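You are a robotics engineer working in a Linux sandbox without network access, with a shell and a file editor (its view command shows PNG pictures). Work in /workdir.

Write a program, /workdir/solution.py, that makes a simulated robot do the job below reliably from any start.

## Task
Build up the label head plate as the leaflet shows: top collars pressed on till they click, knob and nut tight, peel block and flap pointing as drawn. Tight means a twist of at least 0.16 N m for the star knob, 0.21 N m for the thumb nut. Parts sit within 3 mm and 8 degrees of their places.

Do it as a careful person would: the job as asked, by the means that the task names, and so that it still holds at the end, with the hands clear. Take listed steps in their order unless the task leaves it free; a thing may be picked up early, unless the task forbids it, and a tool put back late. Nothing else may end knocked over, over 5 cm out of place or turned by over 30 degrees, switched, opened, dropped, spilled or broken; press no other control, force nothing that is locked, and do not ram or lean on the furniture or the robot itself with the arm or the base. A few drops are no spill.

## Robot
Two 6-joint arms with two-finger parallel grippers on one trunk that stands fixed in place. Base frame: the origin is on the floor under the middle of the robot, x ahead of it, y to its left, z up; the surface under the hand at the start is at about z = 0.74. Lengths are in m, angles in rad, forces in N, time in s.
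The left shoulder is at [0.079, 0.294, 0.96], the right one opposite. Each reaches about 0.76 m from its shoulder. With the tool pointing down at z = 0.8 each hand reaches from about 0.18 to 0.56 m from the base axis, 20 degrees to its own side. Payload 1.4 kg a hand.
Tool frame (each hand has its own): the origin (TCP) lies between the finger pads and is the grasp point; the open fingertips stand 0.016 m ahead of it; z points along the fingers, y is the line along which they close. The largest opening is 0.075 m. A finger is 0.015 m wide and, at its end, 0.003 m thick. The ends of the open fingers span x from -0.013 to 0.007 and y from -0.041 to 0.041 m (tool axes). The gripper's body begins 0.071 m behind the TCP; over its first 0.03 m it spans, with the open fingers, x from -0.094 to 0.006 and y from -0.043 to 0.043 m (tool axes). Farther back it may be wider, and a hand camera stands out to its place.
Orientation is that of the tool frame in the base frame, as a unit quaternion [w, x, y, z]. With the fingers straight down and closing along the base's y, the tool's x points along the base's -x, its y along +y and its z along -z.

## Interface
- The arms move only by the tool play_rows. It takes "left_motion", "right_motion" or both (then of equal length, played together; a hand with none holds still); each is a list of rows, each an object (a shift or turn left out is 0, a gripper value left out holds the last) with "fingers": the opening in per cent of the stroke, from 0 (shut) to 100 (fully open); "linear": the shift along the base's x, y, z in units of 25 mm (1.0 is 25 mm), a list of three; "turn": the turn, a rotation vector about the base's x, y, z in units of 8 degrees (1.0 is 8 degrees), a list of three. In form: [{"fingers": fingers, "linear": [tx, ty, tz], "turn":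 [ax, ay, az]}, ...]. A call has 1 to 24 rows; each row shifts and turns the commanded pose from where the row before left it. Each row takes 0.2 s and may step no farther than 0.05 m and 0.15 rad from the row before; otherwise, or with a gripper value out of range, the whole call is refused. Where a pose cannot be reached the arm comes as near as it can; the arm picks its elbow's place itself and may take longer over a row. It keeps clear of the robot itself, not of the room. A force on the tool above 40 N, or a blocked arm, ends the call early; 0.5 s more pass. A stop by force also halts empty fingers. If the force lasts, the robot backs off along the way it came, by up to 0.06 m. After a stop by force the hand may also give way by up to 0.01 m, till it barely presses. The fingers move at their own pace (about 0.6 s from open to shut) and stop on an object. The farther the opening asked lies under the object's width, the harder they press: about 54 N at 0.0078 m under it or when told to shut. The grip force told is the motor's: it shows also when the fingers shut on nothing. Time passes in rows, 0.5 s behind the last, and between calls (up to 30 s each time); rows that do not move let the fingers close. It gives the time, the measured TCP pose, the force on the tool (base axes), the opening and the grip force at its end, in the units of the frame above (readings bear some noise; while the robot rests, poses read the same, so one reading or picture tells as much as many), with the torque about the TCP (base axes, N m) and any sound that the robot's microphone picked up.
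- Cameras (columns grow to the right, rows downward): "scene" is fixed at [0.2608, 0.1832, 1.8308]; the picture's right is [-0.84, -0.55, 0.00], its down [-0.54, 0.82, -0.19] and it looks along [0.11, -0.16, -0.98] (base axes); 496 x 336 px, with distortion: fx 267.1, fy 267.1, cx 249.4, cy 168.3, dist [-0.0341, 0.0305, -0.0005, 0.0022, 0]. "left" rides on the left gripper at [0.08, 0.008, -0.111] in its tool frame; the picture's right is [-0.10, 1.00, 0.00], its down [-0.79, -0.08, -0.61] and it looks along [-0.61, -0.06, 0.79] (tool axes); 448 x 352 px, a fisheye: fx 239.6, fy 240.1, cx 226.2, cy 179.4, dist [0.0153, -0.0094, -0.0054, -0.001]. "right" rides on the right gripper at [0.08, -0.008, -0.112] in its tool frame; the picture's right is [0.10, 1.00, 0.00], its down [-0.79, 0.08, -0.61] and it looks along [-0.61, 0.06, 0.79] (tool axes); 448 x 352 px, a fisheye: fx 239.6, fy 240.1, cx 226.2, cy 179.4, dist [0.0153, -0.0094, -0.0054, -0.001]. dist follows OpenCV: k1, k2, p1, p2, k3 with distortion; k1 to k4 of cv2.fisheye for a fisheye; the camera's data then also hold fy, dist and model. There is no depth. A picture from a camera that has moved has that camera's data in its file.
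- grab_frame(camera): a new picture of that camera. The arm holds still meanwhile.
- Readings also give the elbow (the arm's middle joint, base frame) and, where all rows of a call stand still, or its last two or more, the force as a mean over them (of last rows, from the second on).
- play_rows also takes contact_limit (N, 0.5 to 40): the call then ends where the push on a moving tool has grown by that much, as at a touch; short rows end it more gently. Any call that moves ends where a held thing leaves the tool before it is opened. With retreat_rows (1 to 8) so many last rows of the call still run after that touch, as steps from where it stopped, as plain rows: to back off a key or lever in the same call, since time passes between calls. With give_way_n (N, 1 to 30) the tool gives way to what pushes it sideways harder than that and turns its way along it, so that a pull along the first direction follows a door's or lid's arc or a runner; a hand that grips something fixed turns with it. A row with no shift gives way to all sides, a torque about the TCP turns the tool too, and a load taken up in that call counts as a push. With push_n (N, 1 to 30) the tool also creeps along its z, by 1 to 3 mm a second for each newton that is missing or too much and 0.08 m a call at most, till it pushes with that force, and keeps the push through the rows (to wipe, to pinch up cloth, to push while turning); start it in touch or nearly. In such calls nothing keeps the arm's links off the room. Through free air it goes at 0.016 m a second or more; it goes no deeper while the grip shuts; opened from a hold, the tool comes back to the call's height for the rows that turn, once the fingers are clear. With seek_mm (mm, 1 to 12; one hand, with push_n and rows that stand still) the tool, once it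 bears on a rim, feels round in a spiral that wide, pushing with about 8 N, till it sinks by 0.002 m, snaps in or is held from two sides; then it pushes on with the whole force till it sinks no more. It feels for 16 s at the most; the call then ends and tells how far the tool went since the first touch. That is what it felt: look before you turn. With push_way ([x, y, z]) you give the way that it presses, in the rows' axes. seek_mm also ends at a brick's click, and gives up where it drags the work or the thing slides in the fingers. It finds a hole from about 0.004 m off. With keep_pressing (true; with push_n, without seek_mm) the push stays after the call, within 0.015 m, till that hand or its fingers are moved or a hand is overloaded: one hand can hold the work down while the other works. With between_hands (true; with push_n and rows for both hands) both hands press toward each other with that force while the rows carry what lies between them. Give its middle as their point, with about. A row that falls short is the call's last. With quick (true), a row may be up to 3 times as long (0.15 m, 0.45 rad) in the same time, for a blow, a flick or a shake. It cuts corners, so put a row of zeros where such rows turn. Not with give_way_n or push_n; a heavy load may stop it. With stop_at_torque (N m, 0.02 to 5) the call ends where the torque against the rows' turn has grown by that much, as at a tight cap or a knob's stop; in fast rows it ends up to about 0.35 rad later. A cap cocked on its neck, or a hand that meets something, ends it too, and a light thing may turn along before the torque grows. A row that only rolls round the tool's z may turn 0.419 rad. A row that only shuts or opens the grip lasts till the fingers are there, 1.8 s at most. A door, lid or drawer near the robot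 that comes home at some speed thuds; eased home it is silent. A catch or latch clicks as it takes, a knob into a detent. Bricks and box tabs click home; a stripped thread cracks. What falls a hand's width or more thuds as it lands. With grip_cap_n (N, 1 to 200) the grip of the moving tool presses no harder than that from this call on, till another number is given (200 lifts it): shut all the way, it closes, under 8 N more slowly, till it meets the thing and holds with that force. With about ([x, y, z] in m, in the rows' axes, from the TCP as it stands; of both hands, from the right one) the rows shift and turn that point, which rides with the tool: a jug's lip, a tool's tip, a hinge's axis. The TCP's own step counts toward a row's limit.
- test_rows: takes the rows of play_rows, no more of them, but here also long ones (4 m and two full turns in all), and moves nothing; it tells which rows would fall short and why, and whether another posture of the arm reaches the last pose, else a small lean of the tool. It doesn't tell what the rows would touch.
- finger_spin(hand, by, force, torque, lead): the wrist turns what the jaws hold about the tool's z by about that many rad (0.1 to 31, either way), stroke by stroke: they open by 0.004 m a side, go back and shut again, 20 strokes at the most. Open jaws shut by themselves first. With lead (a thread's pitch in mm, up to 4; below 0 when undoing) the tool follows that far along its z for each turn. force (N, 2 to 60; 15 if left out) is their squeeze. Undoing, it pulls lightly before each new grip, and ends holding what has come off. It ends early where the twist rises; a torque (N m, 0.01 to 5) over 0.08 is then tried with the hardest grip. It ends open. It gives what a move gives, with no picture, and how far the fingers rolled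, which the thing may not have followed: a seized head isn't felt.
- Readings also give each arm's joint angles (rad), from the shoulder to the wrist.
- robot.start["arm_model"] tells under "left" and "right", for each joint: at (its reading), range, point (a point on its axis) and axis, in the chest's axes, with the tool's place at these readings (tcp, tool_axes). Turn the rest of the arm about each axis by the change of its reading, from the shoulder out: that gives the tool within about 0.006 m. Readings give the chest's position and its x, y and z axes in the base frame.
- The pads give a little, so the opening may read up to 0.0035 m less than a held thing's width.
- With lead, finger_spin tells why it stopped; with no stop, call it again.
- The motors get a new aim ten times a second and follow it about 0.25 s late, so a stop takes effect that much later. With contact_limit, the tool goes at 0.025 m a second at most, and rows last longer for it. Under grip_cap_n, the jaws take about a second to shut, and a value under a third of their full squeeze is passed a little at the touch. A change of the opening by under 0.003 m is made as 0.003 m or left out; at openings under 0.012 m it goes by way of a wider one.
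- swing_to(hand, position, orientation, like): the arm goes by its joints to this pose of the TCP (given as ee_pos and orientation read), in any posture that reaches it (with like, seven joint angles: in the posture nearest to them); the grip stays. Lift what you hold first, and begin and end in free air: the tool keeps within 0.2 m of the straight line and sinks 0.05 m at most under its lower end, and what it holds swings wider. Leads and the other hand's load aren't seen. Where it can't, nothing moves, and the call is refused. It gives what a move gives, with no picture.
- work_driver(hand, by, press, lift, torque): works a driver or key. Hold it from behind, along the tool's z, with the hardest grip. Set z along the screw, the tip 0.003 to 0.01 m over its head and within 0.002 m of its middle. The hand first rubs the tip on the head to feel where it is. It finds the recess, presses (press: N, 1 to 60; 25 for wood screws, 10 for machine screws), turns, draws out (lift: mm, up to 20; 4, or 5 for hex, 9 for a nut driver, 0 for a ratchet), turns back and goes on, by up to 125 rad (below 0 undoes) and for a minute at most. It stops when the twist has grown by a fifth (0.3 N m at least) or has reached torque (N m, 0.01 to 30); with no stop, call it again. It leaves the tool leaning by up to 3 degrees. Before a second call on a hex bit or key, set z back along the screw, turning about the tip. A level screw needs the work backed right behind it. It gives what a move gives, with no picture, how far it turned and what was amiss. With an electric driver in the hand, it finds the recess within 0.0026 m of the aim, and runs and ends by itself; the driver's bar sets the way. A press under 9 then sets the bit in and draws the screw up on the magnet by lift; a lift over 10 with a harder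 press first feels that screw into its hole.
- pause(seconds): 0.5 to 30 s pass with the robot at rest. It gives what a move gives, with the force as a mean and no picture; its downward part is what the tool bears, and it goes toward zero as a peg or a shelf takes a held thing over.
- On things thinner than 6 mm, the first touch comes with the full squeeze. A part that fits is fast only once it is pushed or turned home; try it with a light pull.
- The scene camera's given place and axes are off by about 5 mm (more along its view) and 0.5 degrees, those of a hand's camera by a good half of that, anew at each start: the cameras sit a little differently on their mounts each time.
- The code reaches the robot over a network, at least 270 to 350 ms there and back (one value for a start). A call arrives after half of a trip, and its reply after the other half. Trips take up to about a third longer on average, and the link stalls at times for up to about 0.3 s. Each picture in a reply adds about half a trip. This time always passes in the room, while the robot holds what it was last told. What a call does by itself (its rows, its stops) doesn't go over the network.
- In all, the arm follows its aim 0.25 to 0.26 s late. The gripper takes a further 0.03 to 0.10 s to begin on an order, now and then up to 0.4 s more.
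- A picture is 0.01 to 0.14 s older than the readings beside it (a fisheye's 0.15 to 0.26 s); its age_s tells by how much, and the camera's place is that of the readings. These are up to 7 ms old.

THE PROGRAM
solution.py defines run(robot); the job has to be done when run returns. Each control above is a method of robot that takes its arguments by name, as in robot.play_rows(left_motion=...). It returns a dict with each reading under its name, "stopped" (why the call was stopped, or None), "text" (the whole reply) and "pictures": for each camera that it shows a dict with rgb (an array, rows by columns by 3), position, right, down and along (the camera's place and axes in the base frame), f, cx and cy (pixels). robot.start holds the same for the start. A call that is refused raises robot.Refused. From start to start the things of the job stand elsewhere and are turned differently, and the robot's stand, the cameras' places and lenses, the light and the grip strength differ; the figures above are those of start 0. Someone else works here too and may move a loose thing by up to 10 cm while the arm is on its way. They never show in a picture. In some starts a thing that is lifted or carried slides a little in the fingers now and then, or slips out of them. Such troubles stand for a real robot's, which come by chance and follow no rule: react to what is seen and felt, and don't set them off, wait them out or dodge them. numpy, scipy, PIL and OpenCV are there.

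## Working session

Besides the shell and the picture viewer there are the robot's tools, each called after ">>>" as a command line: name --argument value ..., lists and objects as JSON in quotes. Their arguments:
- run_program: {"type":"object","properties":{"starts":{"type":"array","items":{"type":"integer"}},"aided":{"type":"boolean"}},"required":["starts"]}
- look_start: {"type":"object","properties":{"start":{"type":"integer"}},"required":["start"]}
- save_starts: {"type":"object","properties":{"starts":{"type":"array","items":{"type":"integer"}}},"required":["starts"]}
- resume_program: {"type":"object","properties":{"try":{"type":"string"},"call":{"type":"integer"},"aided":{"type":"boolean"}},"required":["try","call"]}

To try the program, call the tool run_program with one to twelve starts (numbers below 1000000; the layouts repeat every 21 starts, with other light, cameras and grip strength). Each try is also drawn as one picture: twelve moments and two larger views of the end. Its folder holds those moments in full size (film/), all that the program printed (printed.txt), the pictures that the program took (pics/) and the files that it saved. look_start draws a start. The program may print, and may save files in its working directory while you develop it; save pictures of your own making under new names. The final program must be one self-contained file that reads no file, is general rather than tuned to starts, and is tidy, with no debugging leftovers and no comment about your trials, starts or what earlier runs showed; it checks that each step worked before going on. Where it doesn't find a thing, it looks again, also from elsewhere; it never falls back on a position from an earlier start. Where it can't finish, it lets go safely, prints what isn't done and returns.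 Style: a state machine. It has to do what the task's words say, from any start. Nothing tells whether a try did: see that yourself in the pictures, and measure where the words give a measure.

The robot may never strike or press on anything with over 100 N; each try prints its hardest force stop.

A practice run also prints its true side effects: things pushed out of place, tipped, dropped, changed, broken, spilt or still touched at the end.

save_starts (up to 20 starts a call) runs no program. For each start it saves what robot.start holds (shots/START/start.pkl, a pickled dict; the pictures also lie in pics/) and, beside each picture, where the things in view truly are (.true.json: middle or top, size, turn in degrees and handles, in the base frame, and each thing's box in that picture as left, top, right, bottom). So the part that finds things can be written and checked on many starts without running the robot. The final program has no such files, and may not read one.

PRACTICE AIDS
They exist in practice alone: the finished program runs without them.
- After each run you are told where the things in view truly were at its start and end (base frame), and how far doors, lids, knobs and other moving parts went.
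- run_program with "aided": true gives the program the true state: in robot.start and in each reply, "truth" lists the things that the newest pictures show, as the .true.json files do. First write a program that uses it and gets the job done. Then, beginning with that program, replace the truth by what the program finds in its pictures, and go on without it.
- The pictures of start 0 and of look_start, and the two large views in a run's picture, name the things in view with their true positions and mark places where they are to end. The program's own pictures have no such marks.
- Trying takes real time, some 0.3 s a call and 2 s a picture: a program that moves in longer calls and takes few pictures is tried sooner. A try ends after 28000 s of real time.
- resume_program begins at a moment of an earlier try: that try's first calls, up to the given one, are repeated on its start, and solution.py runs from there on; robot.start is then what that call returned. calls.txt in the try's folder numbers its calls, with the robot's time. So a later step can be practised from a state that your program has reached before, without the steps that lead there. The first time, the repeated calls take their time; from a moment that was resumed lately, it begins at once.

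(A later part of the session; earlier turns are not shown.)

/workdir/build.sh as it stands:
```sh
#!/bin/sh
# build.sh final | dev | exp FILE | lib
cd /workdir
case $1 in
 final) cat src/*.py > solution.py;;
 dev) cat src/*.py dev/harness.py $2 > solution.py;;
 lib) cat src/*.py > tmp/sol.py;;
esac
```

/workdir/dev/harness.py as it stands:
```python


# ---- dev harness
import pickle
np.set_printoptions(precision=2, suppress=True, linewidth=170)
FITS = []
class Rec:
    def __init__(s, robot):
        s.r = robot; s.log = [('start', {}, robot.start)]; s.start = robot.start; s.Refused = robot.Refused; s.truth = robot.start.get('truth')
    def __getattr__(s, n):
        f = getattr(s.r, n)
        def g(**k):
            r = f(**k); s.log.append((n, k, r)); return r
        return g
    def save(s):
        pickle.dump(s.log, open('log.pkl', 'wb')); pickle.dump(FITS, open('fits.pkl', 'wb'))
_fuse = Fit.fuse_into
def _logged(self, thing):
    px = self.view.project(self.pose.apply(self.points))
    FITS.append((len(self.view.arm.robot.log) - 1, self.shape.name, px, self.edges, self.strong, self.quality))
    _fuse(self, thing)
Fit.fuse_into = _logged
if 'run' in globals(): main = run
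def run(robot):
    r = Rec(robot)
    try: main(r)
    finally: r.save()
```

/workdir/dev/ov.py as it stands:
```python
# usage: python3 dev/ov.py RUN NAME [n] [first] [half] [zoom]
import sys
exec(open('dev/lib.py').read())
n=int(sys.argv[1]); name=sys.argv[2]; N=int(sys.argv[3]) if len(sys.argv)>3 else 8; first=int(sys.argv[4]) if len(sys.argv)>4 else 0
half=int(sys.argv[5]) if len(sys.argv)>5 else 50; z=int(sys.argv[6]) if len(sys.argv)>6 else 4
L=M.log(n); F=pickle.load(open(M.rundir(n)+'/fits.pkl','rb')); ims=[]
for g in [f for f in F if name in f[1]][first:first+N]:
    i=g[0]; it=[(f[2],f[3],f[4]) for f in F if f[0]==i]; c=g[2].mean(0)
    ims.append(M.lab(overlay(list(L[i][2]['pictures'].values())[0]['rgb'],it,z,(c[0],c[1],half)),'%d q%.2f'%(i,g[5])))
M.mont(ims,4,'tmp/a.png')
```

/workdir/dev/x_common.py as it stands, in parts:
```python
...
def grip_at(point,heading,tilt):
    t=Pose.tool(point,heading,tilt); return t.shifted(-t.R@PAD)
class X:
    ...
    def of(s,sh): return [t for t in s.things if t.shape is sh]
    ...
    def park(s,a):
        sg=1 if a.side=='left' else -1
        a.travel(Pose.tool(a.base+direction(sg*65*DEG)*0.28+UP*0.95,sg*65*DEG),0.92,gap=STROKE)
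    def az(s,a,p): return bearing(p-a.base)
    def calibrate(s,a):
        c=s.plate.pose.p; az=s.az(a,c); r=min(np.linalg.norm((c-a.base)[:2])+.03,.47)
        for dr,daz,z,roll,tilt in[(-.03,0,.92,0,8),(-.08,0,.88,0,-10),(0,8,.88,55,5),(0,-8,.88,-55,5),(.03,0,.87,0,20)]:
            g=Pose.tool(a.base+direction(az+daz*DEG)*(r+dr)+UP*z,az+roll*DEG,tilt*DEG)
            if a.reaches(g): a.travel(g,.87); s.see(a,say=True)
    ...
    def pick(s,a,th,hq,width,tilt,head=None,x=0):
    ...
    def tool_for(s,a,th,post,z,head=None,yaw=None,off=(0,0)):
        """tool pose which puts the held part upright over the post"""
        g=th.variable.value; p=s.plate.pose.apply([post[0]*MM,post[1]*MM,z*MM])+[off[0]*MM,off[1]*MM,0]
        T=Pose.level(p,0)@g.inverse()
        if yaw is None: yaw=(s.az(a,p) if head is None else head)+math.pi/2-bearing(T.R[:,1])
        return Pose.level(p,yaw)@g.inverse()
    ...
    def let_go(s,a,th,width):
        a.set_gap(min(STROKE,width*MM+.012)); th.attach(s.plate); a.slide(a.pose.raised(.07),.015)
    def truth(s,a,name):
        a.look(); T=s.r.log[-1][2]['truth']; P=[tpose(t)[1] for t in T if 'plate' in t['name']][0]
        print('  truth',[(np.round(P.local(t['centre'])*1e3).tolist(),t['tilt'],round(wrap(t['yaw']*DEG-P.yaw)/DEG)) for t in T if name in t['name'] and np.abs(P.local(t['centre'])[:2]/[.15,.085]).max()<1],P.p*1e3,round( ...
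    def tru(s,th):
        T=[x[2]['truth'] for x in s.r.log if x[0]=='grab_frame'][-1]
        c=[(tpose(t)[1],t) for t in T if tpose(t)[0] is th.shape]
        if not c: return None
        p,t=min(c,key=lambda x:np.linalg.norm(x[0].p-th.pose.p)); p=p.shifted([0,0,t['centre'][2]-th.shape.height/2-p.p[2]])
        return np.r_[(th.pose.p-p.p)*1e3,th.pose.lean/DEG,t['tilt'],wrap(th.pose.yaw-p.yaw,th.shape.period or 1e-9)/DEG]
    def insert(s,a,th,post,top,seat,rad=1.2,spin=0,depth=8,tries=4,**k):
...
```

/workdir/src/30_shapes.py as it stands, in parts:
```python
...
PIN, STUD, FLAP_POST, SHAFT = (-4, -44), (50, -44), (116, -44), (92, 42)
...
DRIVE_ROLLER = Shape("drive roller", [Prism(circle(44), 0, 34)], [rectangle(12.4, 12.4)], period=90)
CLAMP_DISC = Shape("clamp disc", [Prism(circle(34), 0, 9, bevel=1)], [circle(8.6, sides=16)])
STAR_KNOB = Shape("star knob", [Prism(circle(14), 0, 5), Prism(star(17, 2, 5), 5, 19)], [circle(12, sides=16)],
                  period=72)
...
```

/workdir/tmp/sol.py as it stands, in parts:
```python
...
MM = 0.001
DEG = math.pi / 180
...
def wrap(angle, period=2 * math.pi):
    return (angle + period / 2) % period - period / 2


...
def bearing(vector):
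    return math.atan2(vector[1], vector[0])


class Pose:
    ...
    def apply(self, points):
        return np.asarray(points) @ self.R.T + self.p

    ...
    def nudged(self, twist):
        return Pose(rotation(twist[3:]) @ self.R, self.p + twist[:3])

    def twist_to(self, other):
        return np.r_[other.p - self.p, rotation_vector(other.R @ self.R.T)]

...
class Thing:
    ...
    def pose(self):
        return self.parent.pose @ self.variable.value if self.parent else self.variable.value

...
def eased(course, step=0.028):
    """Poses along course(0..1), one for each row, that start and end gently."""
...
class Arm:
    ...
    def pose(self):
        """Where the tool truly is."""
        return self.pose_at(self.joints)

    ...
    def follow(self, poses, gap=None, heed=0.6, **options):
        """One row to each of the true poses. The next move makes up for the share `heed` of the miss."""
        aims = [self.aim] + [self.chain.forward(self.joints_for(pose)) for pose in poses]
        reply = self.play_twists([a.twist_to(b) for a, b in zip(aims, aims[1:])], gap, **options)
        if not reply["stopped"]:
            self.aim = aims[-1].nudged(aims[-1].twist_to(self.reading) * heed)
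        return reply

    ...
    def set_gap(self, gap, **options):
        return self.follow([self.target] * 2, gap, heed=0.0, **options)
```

View /workdir/tmp/a.png

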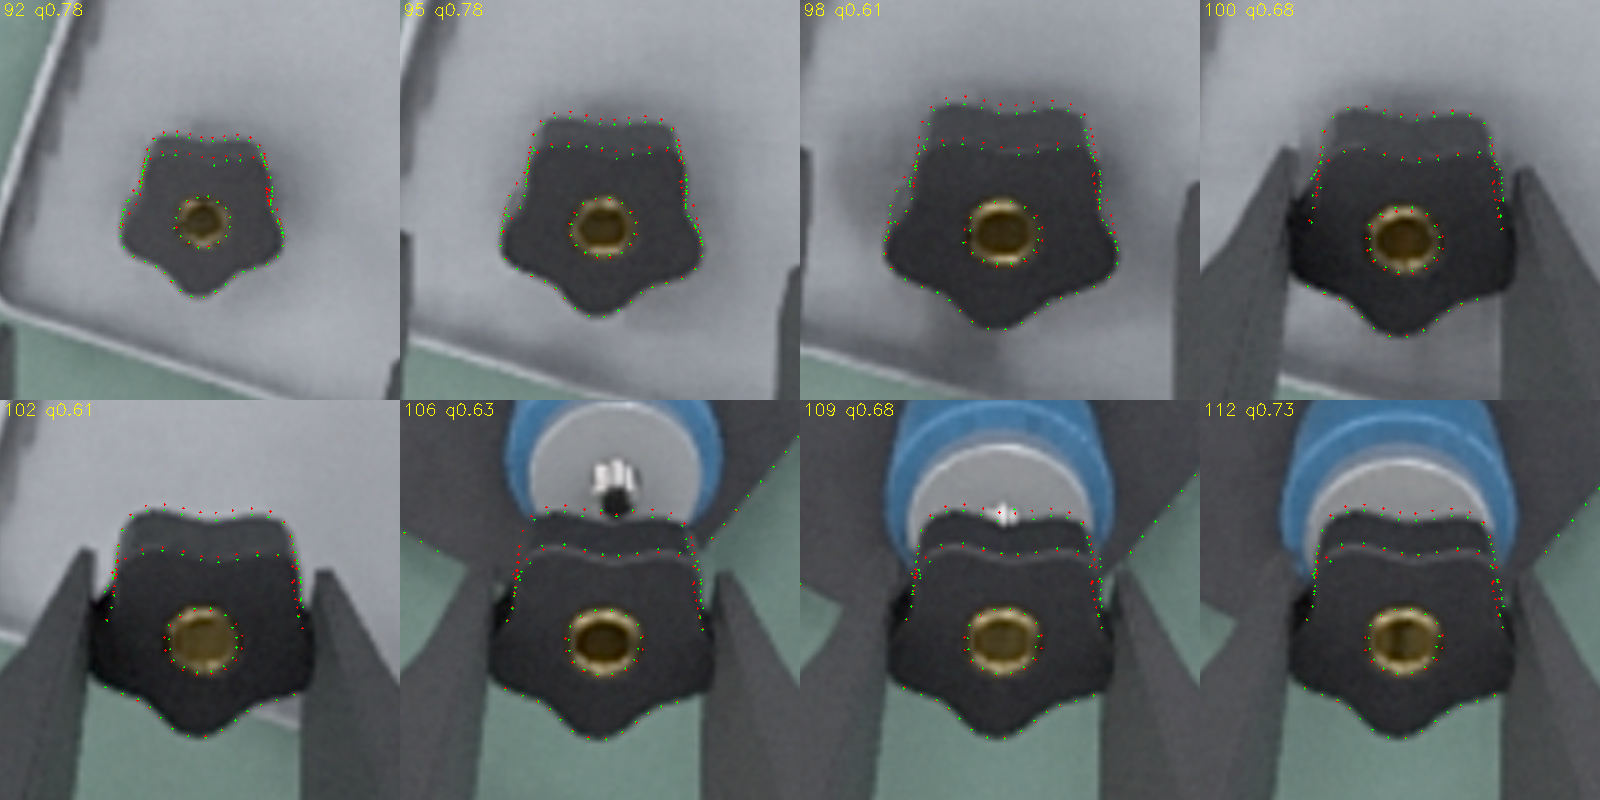

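```bash
cd /workdir; sed -i 's/Prism(circle(14), 0, 5), Prism(star(17, 2, 5), 5, 19)\], \[circle(12, sides=16)\]/Prism(circle(14), 0, 7), Prism(star(17, 2, 5), 7, 19, bevel=0.5)], [circle(11.6, sides=16)]/' src/30_shapes.py
cat >> dev/x_common.py <<'EOF'
    def mom(s,a): 
        r=[x[2] for x in s.r.log if x[0]!='grab_frame'][-1]; return r[a.side+'_moment']
    def extra(s,rep): return [l for l in rep['text'].split('\n') if not l.startswith(('left_','right_','chest','t:'))]
    def screw(s,a,th,post,hq,width,z0,pitch,name,n=20,lim=.1,step=.1):
        ax=lambda z: s.plate.pose.apply([post[0]*MM,post[1]*MM,(z+hq)*MM]); az=s.az(a,ax(0)); z=z0
        h=bearing(a.pose.R[:,1])-math.pi/2; h=az+wrap(h-az)
        def course(h0,h1,z0,z1): return eased(lambda u: grip_at(ax(z0+(z1-z0)*u),h0+(h1-h0)*u,0))
        for k in range(n):
            h1=az-90*DEG; z1=z-(h-h1)/2/math.pi*pitch; P=course(h,h1,z-1,z1-1)
            rep=a.follow(P+[P[-1]]*2,heed=0,stop_at_torque=lim)
            hh=az+wrap(bearing(a.pose.R[:,1])-math.pi/2-az)
            print('stroke',k,rep['stopped'],'%.0f'%((hh-az)/DEG),s.mom(a),a.force,a.pose.twist_to(P[-1])*U,s.extra(rep),'t',rep['t']); s.truth(a,name)
            z-=(h-hh)/2/math.pi*pitch
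            if rep['stopped']: return hh,z
            a.set_gap((width+14)*MM); h=az+90*DEG; P=course(h1,h,z,z); a.follow(P+[P[-1]]*2,heed=.3); print('   back',a.pose.twist_to(P[-1])*U); a.set_gap(0)
        return h,z
    def torque_up(s,a,name,n,step,top):
        for k in range(n):
            g=a.target; rep=a.follow([g.nudged(np.r_[0,0,0,0,0,-step*DEG])]*3,heed=0)
            m=s.mom(a); print('  step',k,m,'lag %.1f'%(a.pose.twist_to(a.target)[5]/DEG),'yaw %.1f'%(a.pose.yaw/DEG),s.extra(rep)); 
            if k%4==3: s.truth(a,name)
            if abs(m[2])>top: break
EOF
cat > dev/e_x.py <<'EOF'
def main(r):
    s=X(r); L,R=s.arms['left'],s.arms['right']; a=R
    s.park(L); s.calibrate(R)
    def yawnear(th,post,period):
        T=s.tool_for(a,th,post,60); y=(T@th.variable.value).yaw
        return y+wrap(s.plate.pose.yaw-y,period*DEG)
    th=s.of(DRIVE_ROLLER)[0]; s.pick(a,th,22,44,0); print('est-true',s.tru(th))
    k=dict(yaw=yawnear(th,SHAFT,90))
    s.insert(a,th,SHAFT,53,None,**k); s.insert(a,th,SHAFT,33,0,spin=3,first=False,**k) if 0 else s.insert(a,th,SHAFT,33,0,spin=3,**k); s.let_go(a,th,44); s.truth(a,'drive')
    th=s.of(CLAMP_DISC)[0]; s.pick(a,th,7,34,0); print('est-true',s.tru(th))
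    s.insert(a,th,SHAFT,53,34); s.let_go(a,th,34); s.truth(a,'disc')
    th=s.of(STAR_KNOB)[0]; s.pick(a,th,13,38,0); print('est-true',s.tru(th))
    s.insert(a,th,SHAFT,53,None,tries=1); s.truth(a,'knob')
    s.screw(a,th,SHAFT,13,38,51,1.25,'knob',lim=.15)
    s.torque_up(a,'knob',30,2,1.5)
    s.let_go(a,th,40); s.truth(a,'knob')
EOF
cat dev/x_common.py dev/e_x.py > tmp/e.py; ./build.sh dev tmp/e.py
```

```text
(no output)
```

>>> run_program --starts '[12]' --aided true

```text
start 12: the program ran to its end; ended at 349 s after 212 calls; force stops 0; side effects: none; picture: runs/019_start12/film.png
truly, at the start (base frame, m): label head plate middle [0.363, -0.194, 0.774], turned -10.0 degrees; flat collar middle [0.375, 0.114, 0.75], turned -71.0 degrees; guide roller middle [0.439, 0.136, 0.757], turned -71.0 degrees; flat collar middle [0.396, 0.051, 0.75], turned -71.0 degrees; guide roller middle [0.461, 0.074, 0.757], turned -71.0 degrees; flat collar middle [0.418, -0.011, 0.75], turned -71.0 degrees; guide roller middle [0.482, 0.011, 0.757], turned -71.0 degrees; drive roller middle [0.279, -0.466, 0.761], turned -60.0 degrees; clamp disc middle [0.312, -0.523, 0.748], turned -60.0 degrees; peel block middle [0.355, -0.463, 0.753], turned -60.0 degrees; wipe-down flap middle [0.408, -0.422, 0.757], turned -60.0 degrees; clip-on collar middle [0.503, 0.158, 0.753], turned 19.0 degrees; clip-on collar middle [0.525, 0.096, 0.753], turned 19.0 degrees; clip-on collar middle [0.547, 0.034, 0.753], turned 19.0 degrees; star knob middle [0.343, -0.577, 0.753], turned 30.0 degrees; thumb nut middle [0.459, -0.514, 0.752], turned 30.0 degrees
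truly, at the end (base frame, m): label head plate middle [0.363, -0.194, 0.774], turned -10.0 degrees; flat collar middle [0.375, 0.114, 0.75], turned -71.0 degrees; guide roller middle [0.439, 0.136, 0.757], turned -71.0 degrees; flat collar middle [0.396, 0.051, 0.75], turned -71.0 degrees; guide roller middle [0.461, 0.074, 0.757], turned -71.0 degrees; flat collar middle [0.418, -0.011, 0.75], turned -71.0 degrees; guide roller middle [0.482, 0.011, 0.757], turned -71.0 degrees; drive roller middle [0.461, -0.17, 0.772], turned -10.0 degrees; clamp disc middle [0.396, -0.171, 0.759], turned 146.0 degrees; peel block middle [0.355, -0.462, 0.753], turned -60.0 degrees; wipe-down flap middle [0.408, -0.421, 0.757], turned -60.0 degrees; clip-on collar middle [0.503, 0.158, 0.753], turned 19.0 degrees; clip-on collar middle [0.525, 0.096, 0.753], turned 19.0 degrees; clip-on collar middle [0.547, 0.034, 0.753], turned 19.0 degrees; star knob middle [0.461, -0.026, 0.758], turned -41.0 degrees; thumb nut middle [0.459, -0.514, 0.752], turned 30.0 degrees
he tool's z of: [2.967, -1.222]"]
  step 11 [-0.05, -0.01, 0.07] lag -1.0 yaw -112.1 ["right joints allow a turn about the tool's z of: [2.967, -1.222]"]
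  truth [] [ 363. -194.  755.] -10
  step 12 [0.02, -0.03, 0.11] lag -0.8 yaw -114.3 ["right joints allow a turn about the tool's z of: [2.793, -1.222]"]
  step 13 [-0.05, 0.06, 0.11] lag -1.1 yaw -116.0 ["right joints allow a turn about the tool's z of: [2.793, -1.396]"]
  step 14 [-0.03, 0.08, 0.16] lag -1.6 yaw -117.5 ["right joints allow a turn about the tool's z of: [2.793, -1.396]"]
  step 15 [-0.03, 0.01, 0.19] lag -1.4 yaw -119.7 ["right joints allow a turn about the tool's z of: [2.793, -1.396]"]
  truth [] [ 363. -194.  755.] -10
  step 16 [-0.07, -0.07, 0.22] lag -2.0 yaw -121.1 ["right joints allow a turn about the tool's z of: [2.793, -1.396]"]
  step 17 [-0.04, 0.03, 0.16] lag -1.7 yaw -123.4 ["right joints allow a turn about the tool's z of: [2.618, -1.396]"]
  step 18 [-0.03, 0.0, 0.18] lag -1.5 yaw -125.6 ["right joints allow a turn about the tool's z of: [2.618, -1.571]"]
  step 19 [-0.05, 0.0, 0.13] lag -1.3 yaw -127.8 ["right joints allow a turn about the tool's z of: [2.618, -1.571]"]
  truth [] [ 363. -194.  755.] -10
  step 20 [-0.1, 0.08, 0.13] lag -1.1 yaw -130.0 ["right joints allow a turn about the tool's z of: [2.618, -1.571]"]
  step 21 [-0.01, 0.03, 0.14] lag -1.3 yaw -131.8 ["right joints allow a turn about the tool's z of: [2.618, -1.571]"]
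  step 22 [-0.03, -0.01, 0.13] lag -1.1 yaw -134.0 ["right joints allow a turn about the tool's z of: [2.443, -1.571]"]
  step 23 [0.0, 0.05, 0.13] lag -1.1 yaw -136.0 ["right joints allow a turn about the tool's z of: [2.443, -1.745]"]
  truth [] [ 363. -194.  755.] -10
  step 24 [-0.03, 0.0, 0.08] lag -0.9 yaw -138.2 ["right joints allow a turn about the tool's z of: [2.443, -1.745]"]
  step 25 [-0.01, -0.02, 0.03] lag -0.6 yaw -140.5 ["right joints allow a turn about the tool's z of: [2.443, -1.745]"]
  step 26 [-0.07, 0.01, 0.1] lag -0.9 yaw -142.2 ["right joints allow a turn about the tool's z of: [2.443, -1.745]"]
  step 27 [-0.06, 0.08, 0.12] lag -0.9 yaw -144.2 ["right joints allow a turn about the tool's z of: [2.269, -1.745]"]
  truth [] [ 363. -194.  755.] -10
  step 28 [-0.08, 0.01, 0.16] lag -1.5 yaw -145.6 ["right joints allow a turn about the tool's z of: [2.269, -1.92]"]
  step 29 [-0.06, 0.02, 0.15] lag -1.5 yaw -147.6 ["right joints allow a turn about the tool's z of: [2.269, -1.92]"]
  truth [] [ 363. -194.  755.] -10
```

```bash
cd /workdir; tail -n +28 runs/019_start12/printed.txt | cut -c1-220
```

```text
   see plate n0 q0.00! clamp n70 q0.57
   see plate n0 q0.00! clamp n70 q0.59
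in hand [-0.66  0.1  10.45] [ 0.    0.02 -1.  ]
est-true [ 2.28 -1.53  0.07  1.23  1.   -0.  ]
   see plate n80 q1.00 clamp n70 q0.57
 hover [-0.75  0.36 57.76  0.17  9.23] est-true [ 1.92  1.78 -1.85  0.02  1.   -0.  ]
 wobbled [-0.58  0.18 50.73  0.19  9.21] [-0.63  0.42 50.86  0.37  9.19] est-true [ 3.03  1.84 -2.73  0.24  1.   -0.  ] [-3.23 -1.22  2.24] None
 hover [ 0.88  1.02 59.41  0.53  9.23] est-true [ 2.55  2.45 -3.15  0.44  1.    0.  ]
 wobbled [ 0.79 -0.58 50.13  0.57  9.23] [ 0.41 -0.4  50.07  0.72  9.21] est-true [ 3.08  1.03 -3.47  0.61  1.   -0.  ] [-4.86 -1.07  1.36] None
 hover [ 0.14  0.17 59.55  0.27  9.28] est-true [ 3.81  1.63 -2.98  0.22  1.    0.  ]
 wobbled [-0.26  0.42 49.83  0.45  9.13] [-0.89  0.44 49.78  0.54  9.01] est-true [ 3.78  1.89 -3.75  0.44  1.   -0.  ] [-0.13  0.38  1.07] None
 hover [-0.59 -0.15 58.31  0.5   8.97] est-true [ 4.07  1.33 -3.2   0.43  1.   -0.  ]
 wobbled [ 0.37  0.6  49.22  0.32  9.19] [ 0.02  0.76 49.28  0.39  9.15] est-true [ 3.69  2.24 -4.22  0.3   1.   -0.  ] [2.18 1.   1.8 ] None
 seated [ 0.5   0.16 48.38  0.42  9.22] [ 0.3   0.55 48.78  0.54  9.15] est-true [ 3.96  2.02 -4.72  0.44  1.    0.  ] [2.91 1.03 8.07] None
  truth [([85.0, 38.0, 51.0], 64, -7)] [ 363. -194.  755.] -10
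   see plate n0 q0.00! star  n98 q0.85
   see plate n0 q0.00! star  n98 q0.87
at grasp [ 0.01  0.47 -1.35  0.12  0.19 -0.02] [ 0.3   0.16 -0.66  0.12  0.19 -0.02]
gap 34.4
in hand [-0.85  0.6   9.88] [-0.  0. -1.]
   see plate n0 q0.00! star  n78 q0.73
   see plate n0 q0.00! star  n78 q0.77
in hand [-0.21 -0.13 10.06] [ 0.01 -0.01 -1.  ]
est-true [ 1.03 -0.94  0.11  0.8   1.    0.04]
   see plate n81 q1.00 star  n78 q0.77
 hover [  0.67  -0.01  66.14   0.57 102.44] est-true [ 1.34  1.54 -1.41  0.37  1.    0.28]
 wobbled [  0.56   0.27  64.76   0.81 102.46] [  0.32   0.16  65.26   0.97 102.34] est-true [ 0.99  1.71 -1.3   0.78  1.    0.19] [-1.07 -0.57  8.86] None
  truth [([91.0, 40.0, 76.0], 1, 102)] [ 363. -194.  755.] -10
stroke 0 None -90 [-0.12, 0.06, 0.06] [4.6  1.16 3.59] [-4.2  -2.01 -2.54 -0.65  0.68 -0.47] ["right joints allow a turn about the tool's z of: [0.524, -3.665]"] t 240.7
  truth [([95.0, 43.0, 63.0], 1, 12)] [ 363. -194.  755.] -10
   back [0.25 1.44 7.89 0.32 0.11 0.37]
stroke 1 None -89 [0.02, 0.0, 0.15] [ 3.76  0.59 -0.23] [-0.65 -2.45  6.59  0.33 -0.32 -1.44] ["right joints allow a turn about the tool's z of: [0.524, -3.665]"] t 270.1
  truth [] [ 363. -194.  755.] -10
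   back [0.44 0.82 5.98 0.25 0.02 0.21]
stroke 2 stopped in row 9 (right hand): the torque grew by the amount asked; the commanded pose is now the measured one 73 [0.01, -0.1, 0.03] [3.3 1.6 1.3] [  -2.02    0.02    4.46    0.61   -0.19 -162.57] ["right joints
  truth [] [ 363. -194.  755.] -10
  step 0 [-0.03, 0.08, 0.18] lag -1.4 yaw -89.8 ["right joints allow a turn about the tool's z of: [3.316, -0.873]"]
  step 1 [0.0, 0.05, 0.15] lag -1.5 yaw -91.6 ["right joints allow a turn about the tool's z of: [3.316, -0.873]"]
  step 2 [-0.06, -0.01, 0.18] lag -1.4 yaw -93.7 ["right joints allow a turn about the tool's z of: [3.142, -0.873]"]
  step 3 [-0.04, 0.07, 0.18] lag -1.2 yaw -95.9 ["right joints allow a turn about the tool's z of: [3.142, -1.047]"]
  truth [] [ 363. -194.  755.] -10
  step 4 [0.02, 0.01, 0.1] lag -1.2 yaw -97.9 ["right joints allow a turn about the tool's z of: [3.142, -1.047]"]
  step 5 [-0.04, 0.11, 0.1] lag -1.5 yaw -99.6 ["right joints allow a turn about the tool's z of: [3.142, -1.047]"]
  step 6 [-0.01, 0.04, 0.11] lag -0.9 yaw -102.2 ["right joints allow a turn about the tool's z of: [3.142, -1.047]"]
  step 7 [-0.02, -0.01, 0.11] lag -1.1 yaw -104.0 ["right joints allow a turn about the tool's z of: [2.967, -1.047]"]
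  truth [] [ 363. -194.  755.] -10
  step 8 [-0.02, 0.05, 0.07] lag -1.0 yaw -106.1 ["right joints allow a turn about the tool's z of: [2.967, -1.222]"]
  step 9 [-0.03, 0.09, 0.1] lag -0.9 yaw -108.2 ["right joints allow a turn about the tool's z of: [2.967, -1.222]"]
  step 10 [0.01, 0.04, 0.08] lag -0.6 yaw -110.5 ["right joints allow a turn about the tool's z of: [2.967, -1.222]"]
  step 11 [-0.05, -0.01, 0.07] lag -1.0 yaw -112.1 ["right joints allow a turn about the tool's z of: [2.967, -1.222]"]
  truth [] [ 363. -194.  755.] -10
  step 12 [0.02, -0.03, 0.11] lag -0.8 yaw -114.3 ["right joints allow a turn about the tool's z of: [2.793, -1.222]"]
  step 13 [-0.05, 0.06, 0.11] lag -1.1 yaw -116.0 ["right joints allow a turn about the tool's z of: [2.793, -1.396]"]
  step 14 [-0.03, 0.08, 0.16] lag -1.6 yaw -117.5 ["right joints allow a turn about the tool's z of: [2.793, -1.396]"]
  step 15 [-0.03, 0.01, 0.19] lag -1.4 yaw -119.7 ["right joints allow a turn about the tool's z of: [2.793, -1.396]"]
  truth [] [ 363. -194.  755.] -10
  step 16 [-0.07, -0.07, 0.22] lag -2.0 yaw -121.1 ["right joints allow a turn about the tool's z of: [2.793, -1.396]"]
  step 17 [-0.04, 0.03, 0.16] lag -1.7 yaw -123.4 ["right joints allow a turn about the tool's z of: [2.618, -1.396]"]
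  step 18 [-0.03, 0.0, 0.18] lag -1.5 yaw -125.6 ["right joints allow a turn about the tool's z of: [2.618, -1.571]"]
  step 19 [-0.05, 0.0, 0.13] lag -1.3 yaw -127.8 ["right joints allow a turn about the tool's z of: [2.618, -1.571]"]
  truth [] [ 363. -194.  755.] -10
  step 20 [-0.1, 0.08, 0.13] lag -1.1 yaw -130.0 ["right joints allow a turn about the tool's z of: [2.618, -1.571]"]
  step 21 [-0.01, 0.03, 0.14] lag -1.3 yaw -131.8 ["right joints allow a turn about the tool's z of: [2.618, -1.571]"]
  step 22 [-0.03, -0.01, 0.13] lag -1.1 yaw -134.0 ["right joints allow a turn about the tool's z of: [2.443, -1.571]"]
  step 23 [0.0, 0.05, 0.13] lag -1.1 yaw -136.0 ["right joints allow a turn about the tool's z of: [2.443, -1.745]"]
  truth [] [ 363. -194.  755.] -10
  step 24 [-0.03, 0.0, 0.08] lag -0.9 yaw -138.2 ["right joints allow a turn about the tool's z of: [2.443, -1.745]"]
  step 25 [-0.01, -0.02, 0.03] lag -0.6 yaw -140.5 ["right joints allow a turn about the tool's z of: [2.443, -1.745]"]
  step 26 [-0.07, 0.01, 0.1] lag -0.9 yaw -142.2 ["right joints allow a turn about the tool's z of: [2.443, -1.745]"]
  step 27 [-0.06, 0.08, 0.12] lag -0.9 yaw -144.2 ["right joints allow a turn about the tool's z of: [2.269, -1.745]"]
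  truth [] [ 363. -194.  755.] -10
  step 28 [-0.08, 0.01, 0.16] lag -1.5 yaw -145.6 ["right joints allow a turn about the tool's z of: [2.269, -1.92]"]
  step 29 [-0.06, 0.02, 0.15] lag -1.5 yaw -147.6 ["right joints allow a turn about the tool's z of: [2.269, -1.92]"]
  truth [] [ 363. -194.  755.] -10
```

```bash
cd /workdir; head -28 runs/019_start12/printed.txt | cut -c1-200; python3 dev/ov.py 19 clamp 8 0 45 5
```

```text
   see plate n132 q1.00
   see plate n127 q1.00
   see plate n117 q0.99
   see plate n110 q1.00
   see plate n104 q0.99
   see plate n65 q1.00 drive n130 q0.95
   see plate n52 q0.98 drive n128 q0.92
at grasp [-1.38  0.5  -0.1   0.21  0.2   0.01] [ 0.31 -0.52  0.73  0.17  0.09  0.01]
gap 42.8
in hand [-1.89 -0.61  8.48] [ 0.    0.01 -1.  ]
   see plate n29 q0.97 drive n99 q0.90
   see plate n58 q1.00 drive n100 q0.83
in hand [-1.58  0.09  8.53] [ 0.01  0.01 -1.  ]
est-true [ 1.1  -0.19  0.16  0.38  1.   -0.25]
   see plate n76 q1.00 drive n100 q0.85
 hover [ 0.09 -0.82 59.53  0.35 -0.14] est-true [ 0.77  0.66 -0.65  0.2   1.   -0.19]
 wobbled [ 0.08 -0.52 44.92  0.37 -0.21] [-0.34 -0.05 44.72  0.43 -0.26] est-true [ 0.33  0.34 -0.46  0.29  0.   -0.34] [0.79 0.51 0.88] None
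   see plate n75 q1.00 drive n101 q0.85
 hover [-1.38  0.23 37.04  0.07 -0.15] est-true [ 0.3   0.58 -0.16  0.14  1.   -0.25]
 wobbled [ 0.77  0.74 25.02  0.21  0.45] [ 0.37  0.7  25.04  0.31  0.47] est-true [ 0.06  1.1  -0.17  0.21  0.   -0.6 ] [-1.3  -0.6   0.18] None
 seated [1.   0.48 0.15 0.17 0.42] [ 0.42  0.41 -0.07  0.2   0.34] est-true [ 0.12  0.84 -0.28  0.05  1.   -0.73] [1.18 0.52 1.67] None
  truth [([92.0, 42.0, 17.0], 0, 1)] [ 363. -194.  755.] -10
   see plate n21 q0.95 clamp n102 q0.79
   see plate n0 q0.00! clamp n102 q0.70
at grasp [-1.11  0.99  0.22  0.02 -0.12 -0.03] [-1.02  0.79  0.2  -0.05  0.03 -0.03]
gap 32.0
in hand [0.34 0.44 9.44] [ 0.  0. -1.]
   see plate n0 q0.00! clamp n70 q0.57
```

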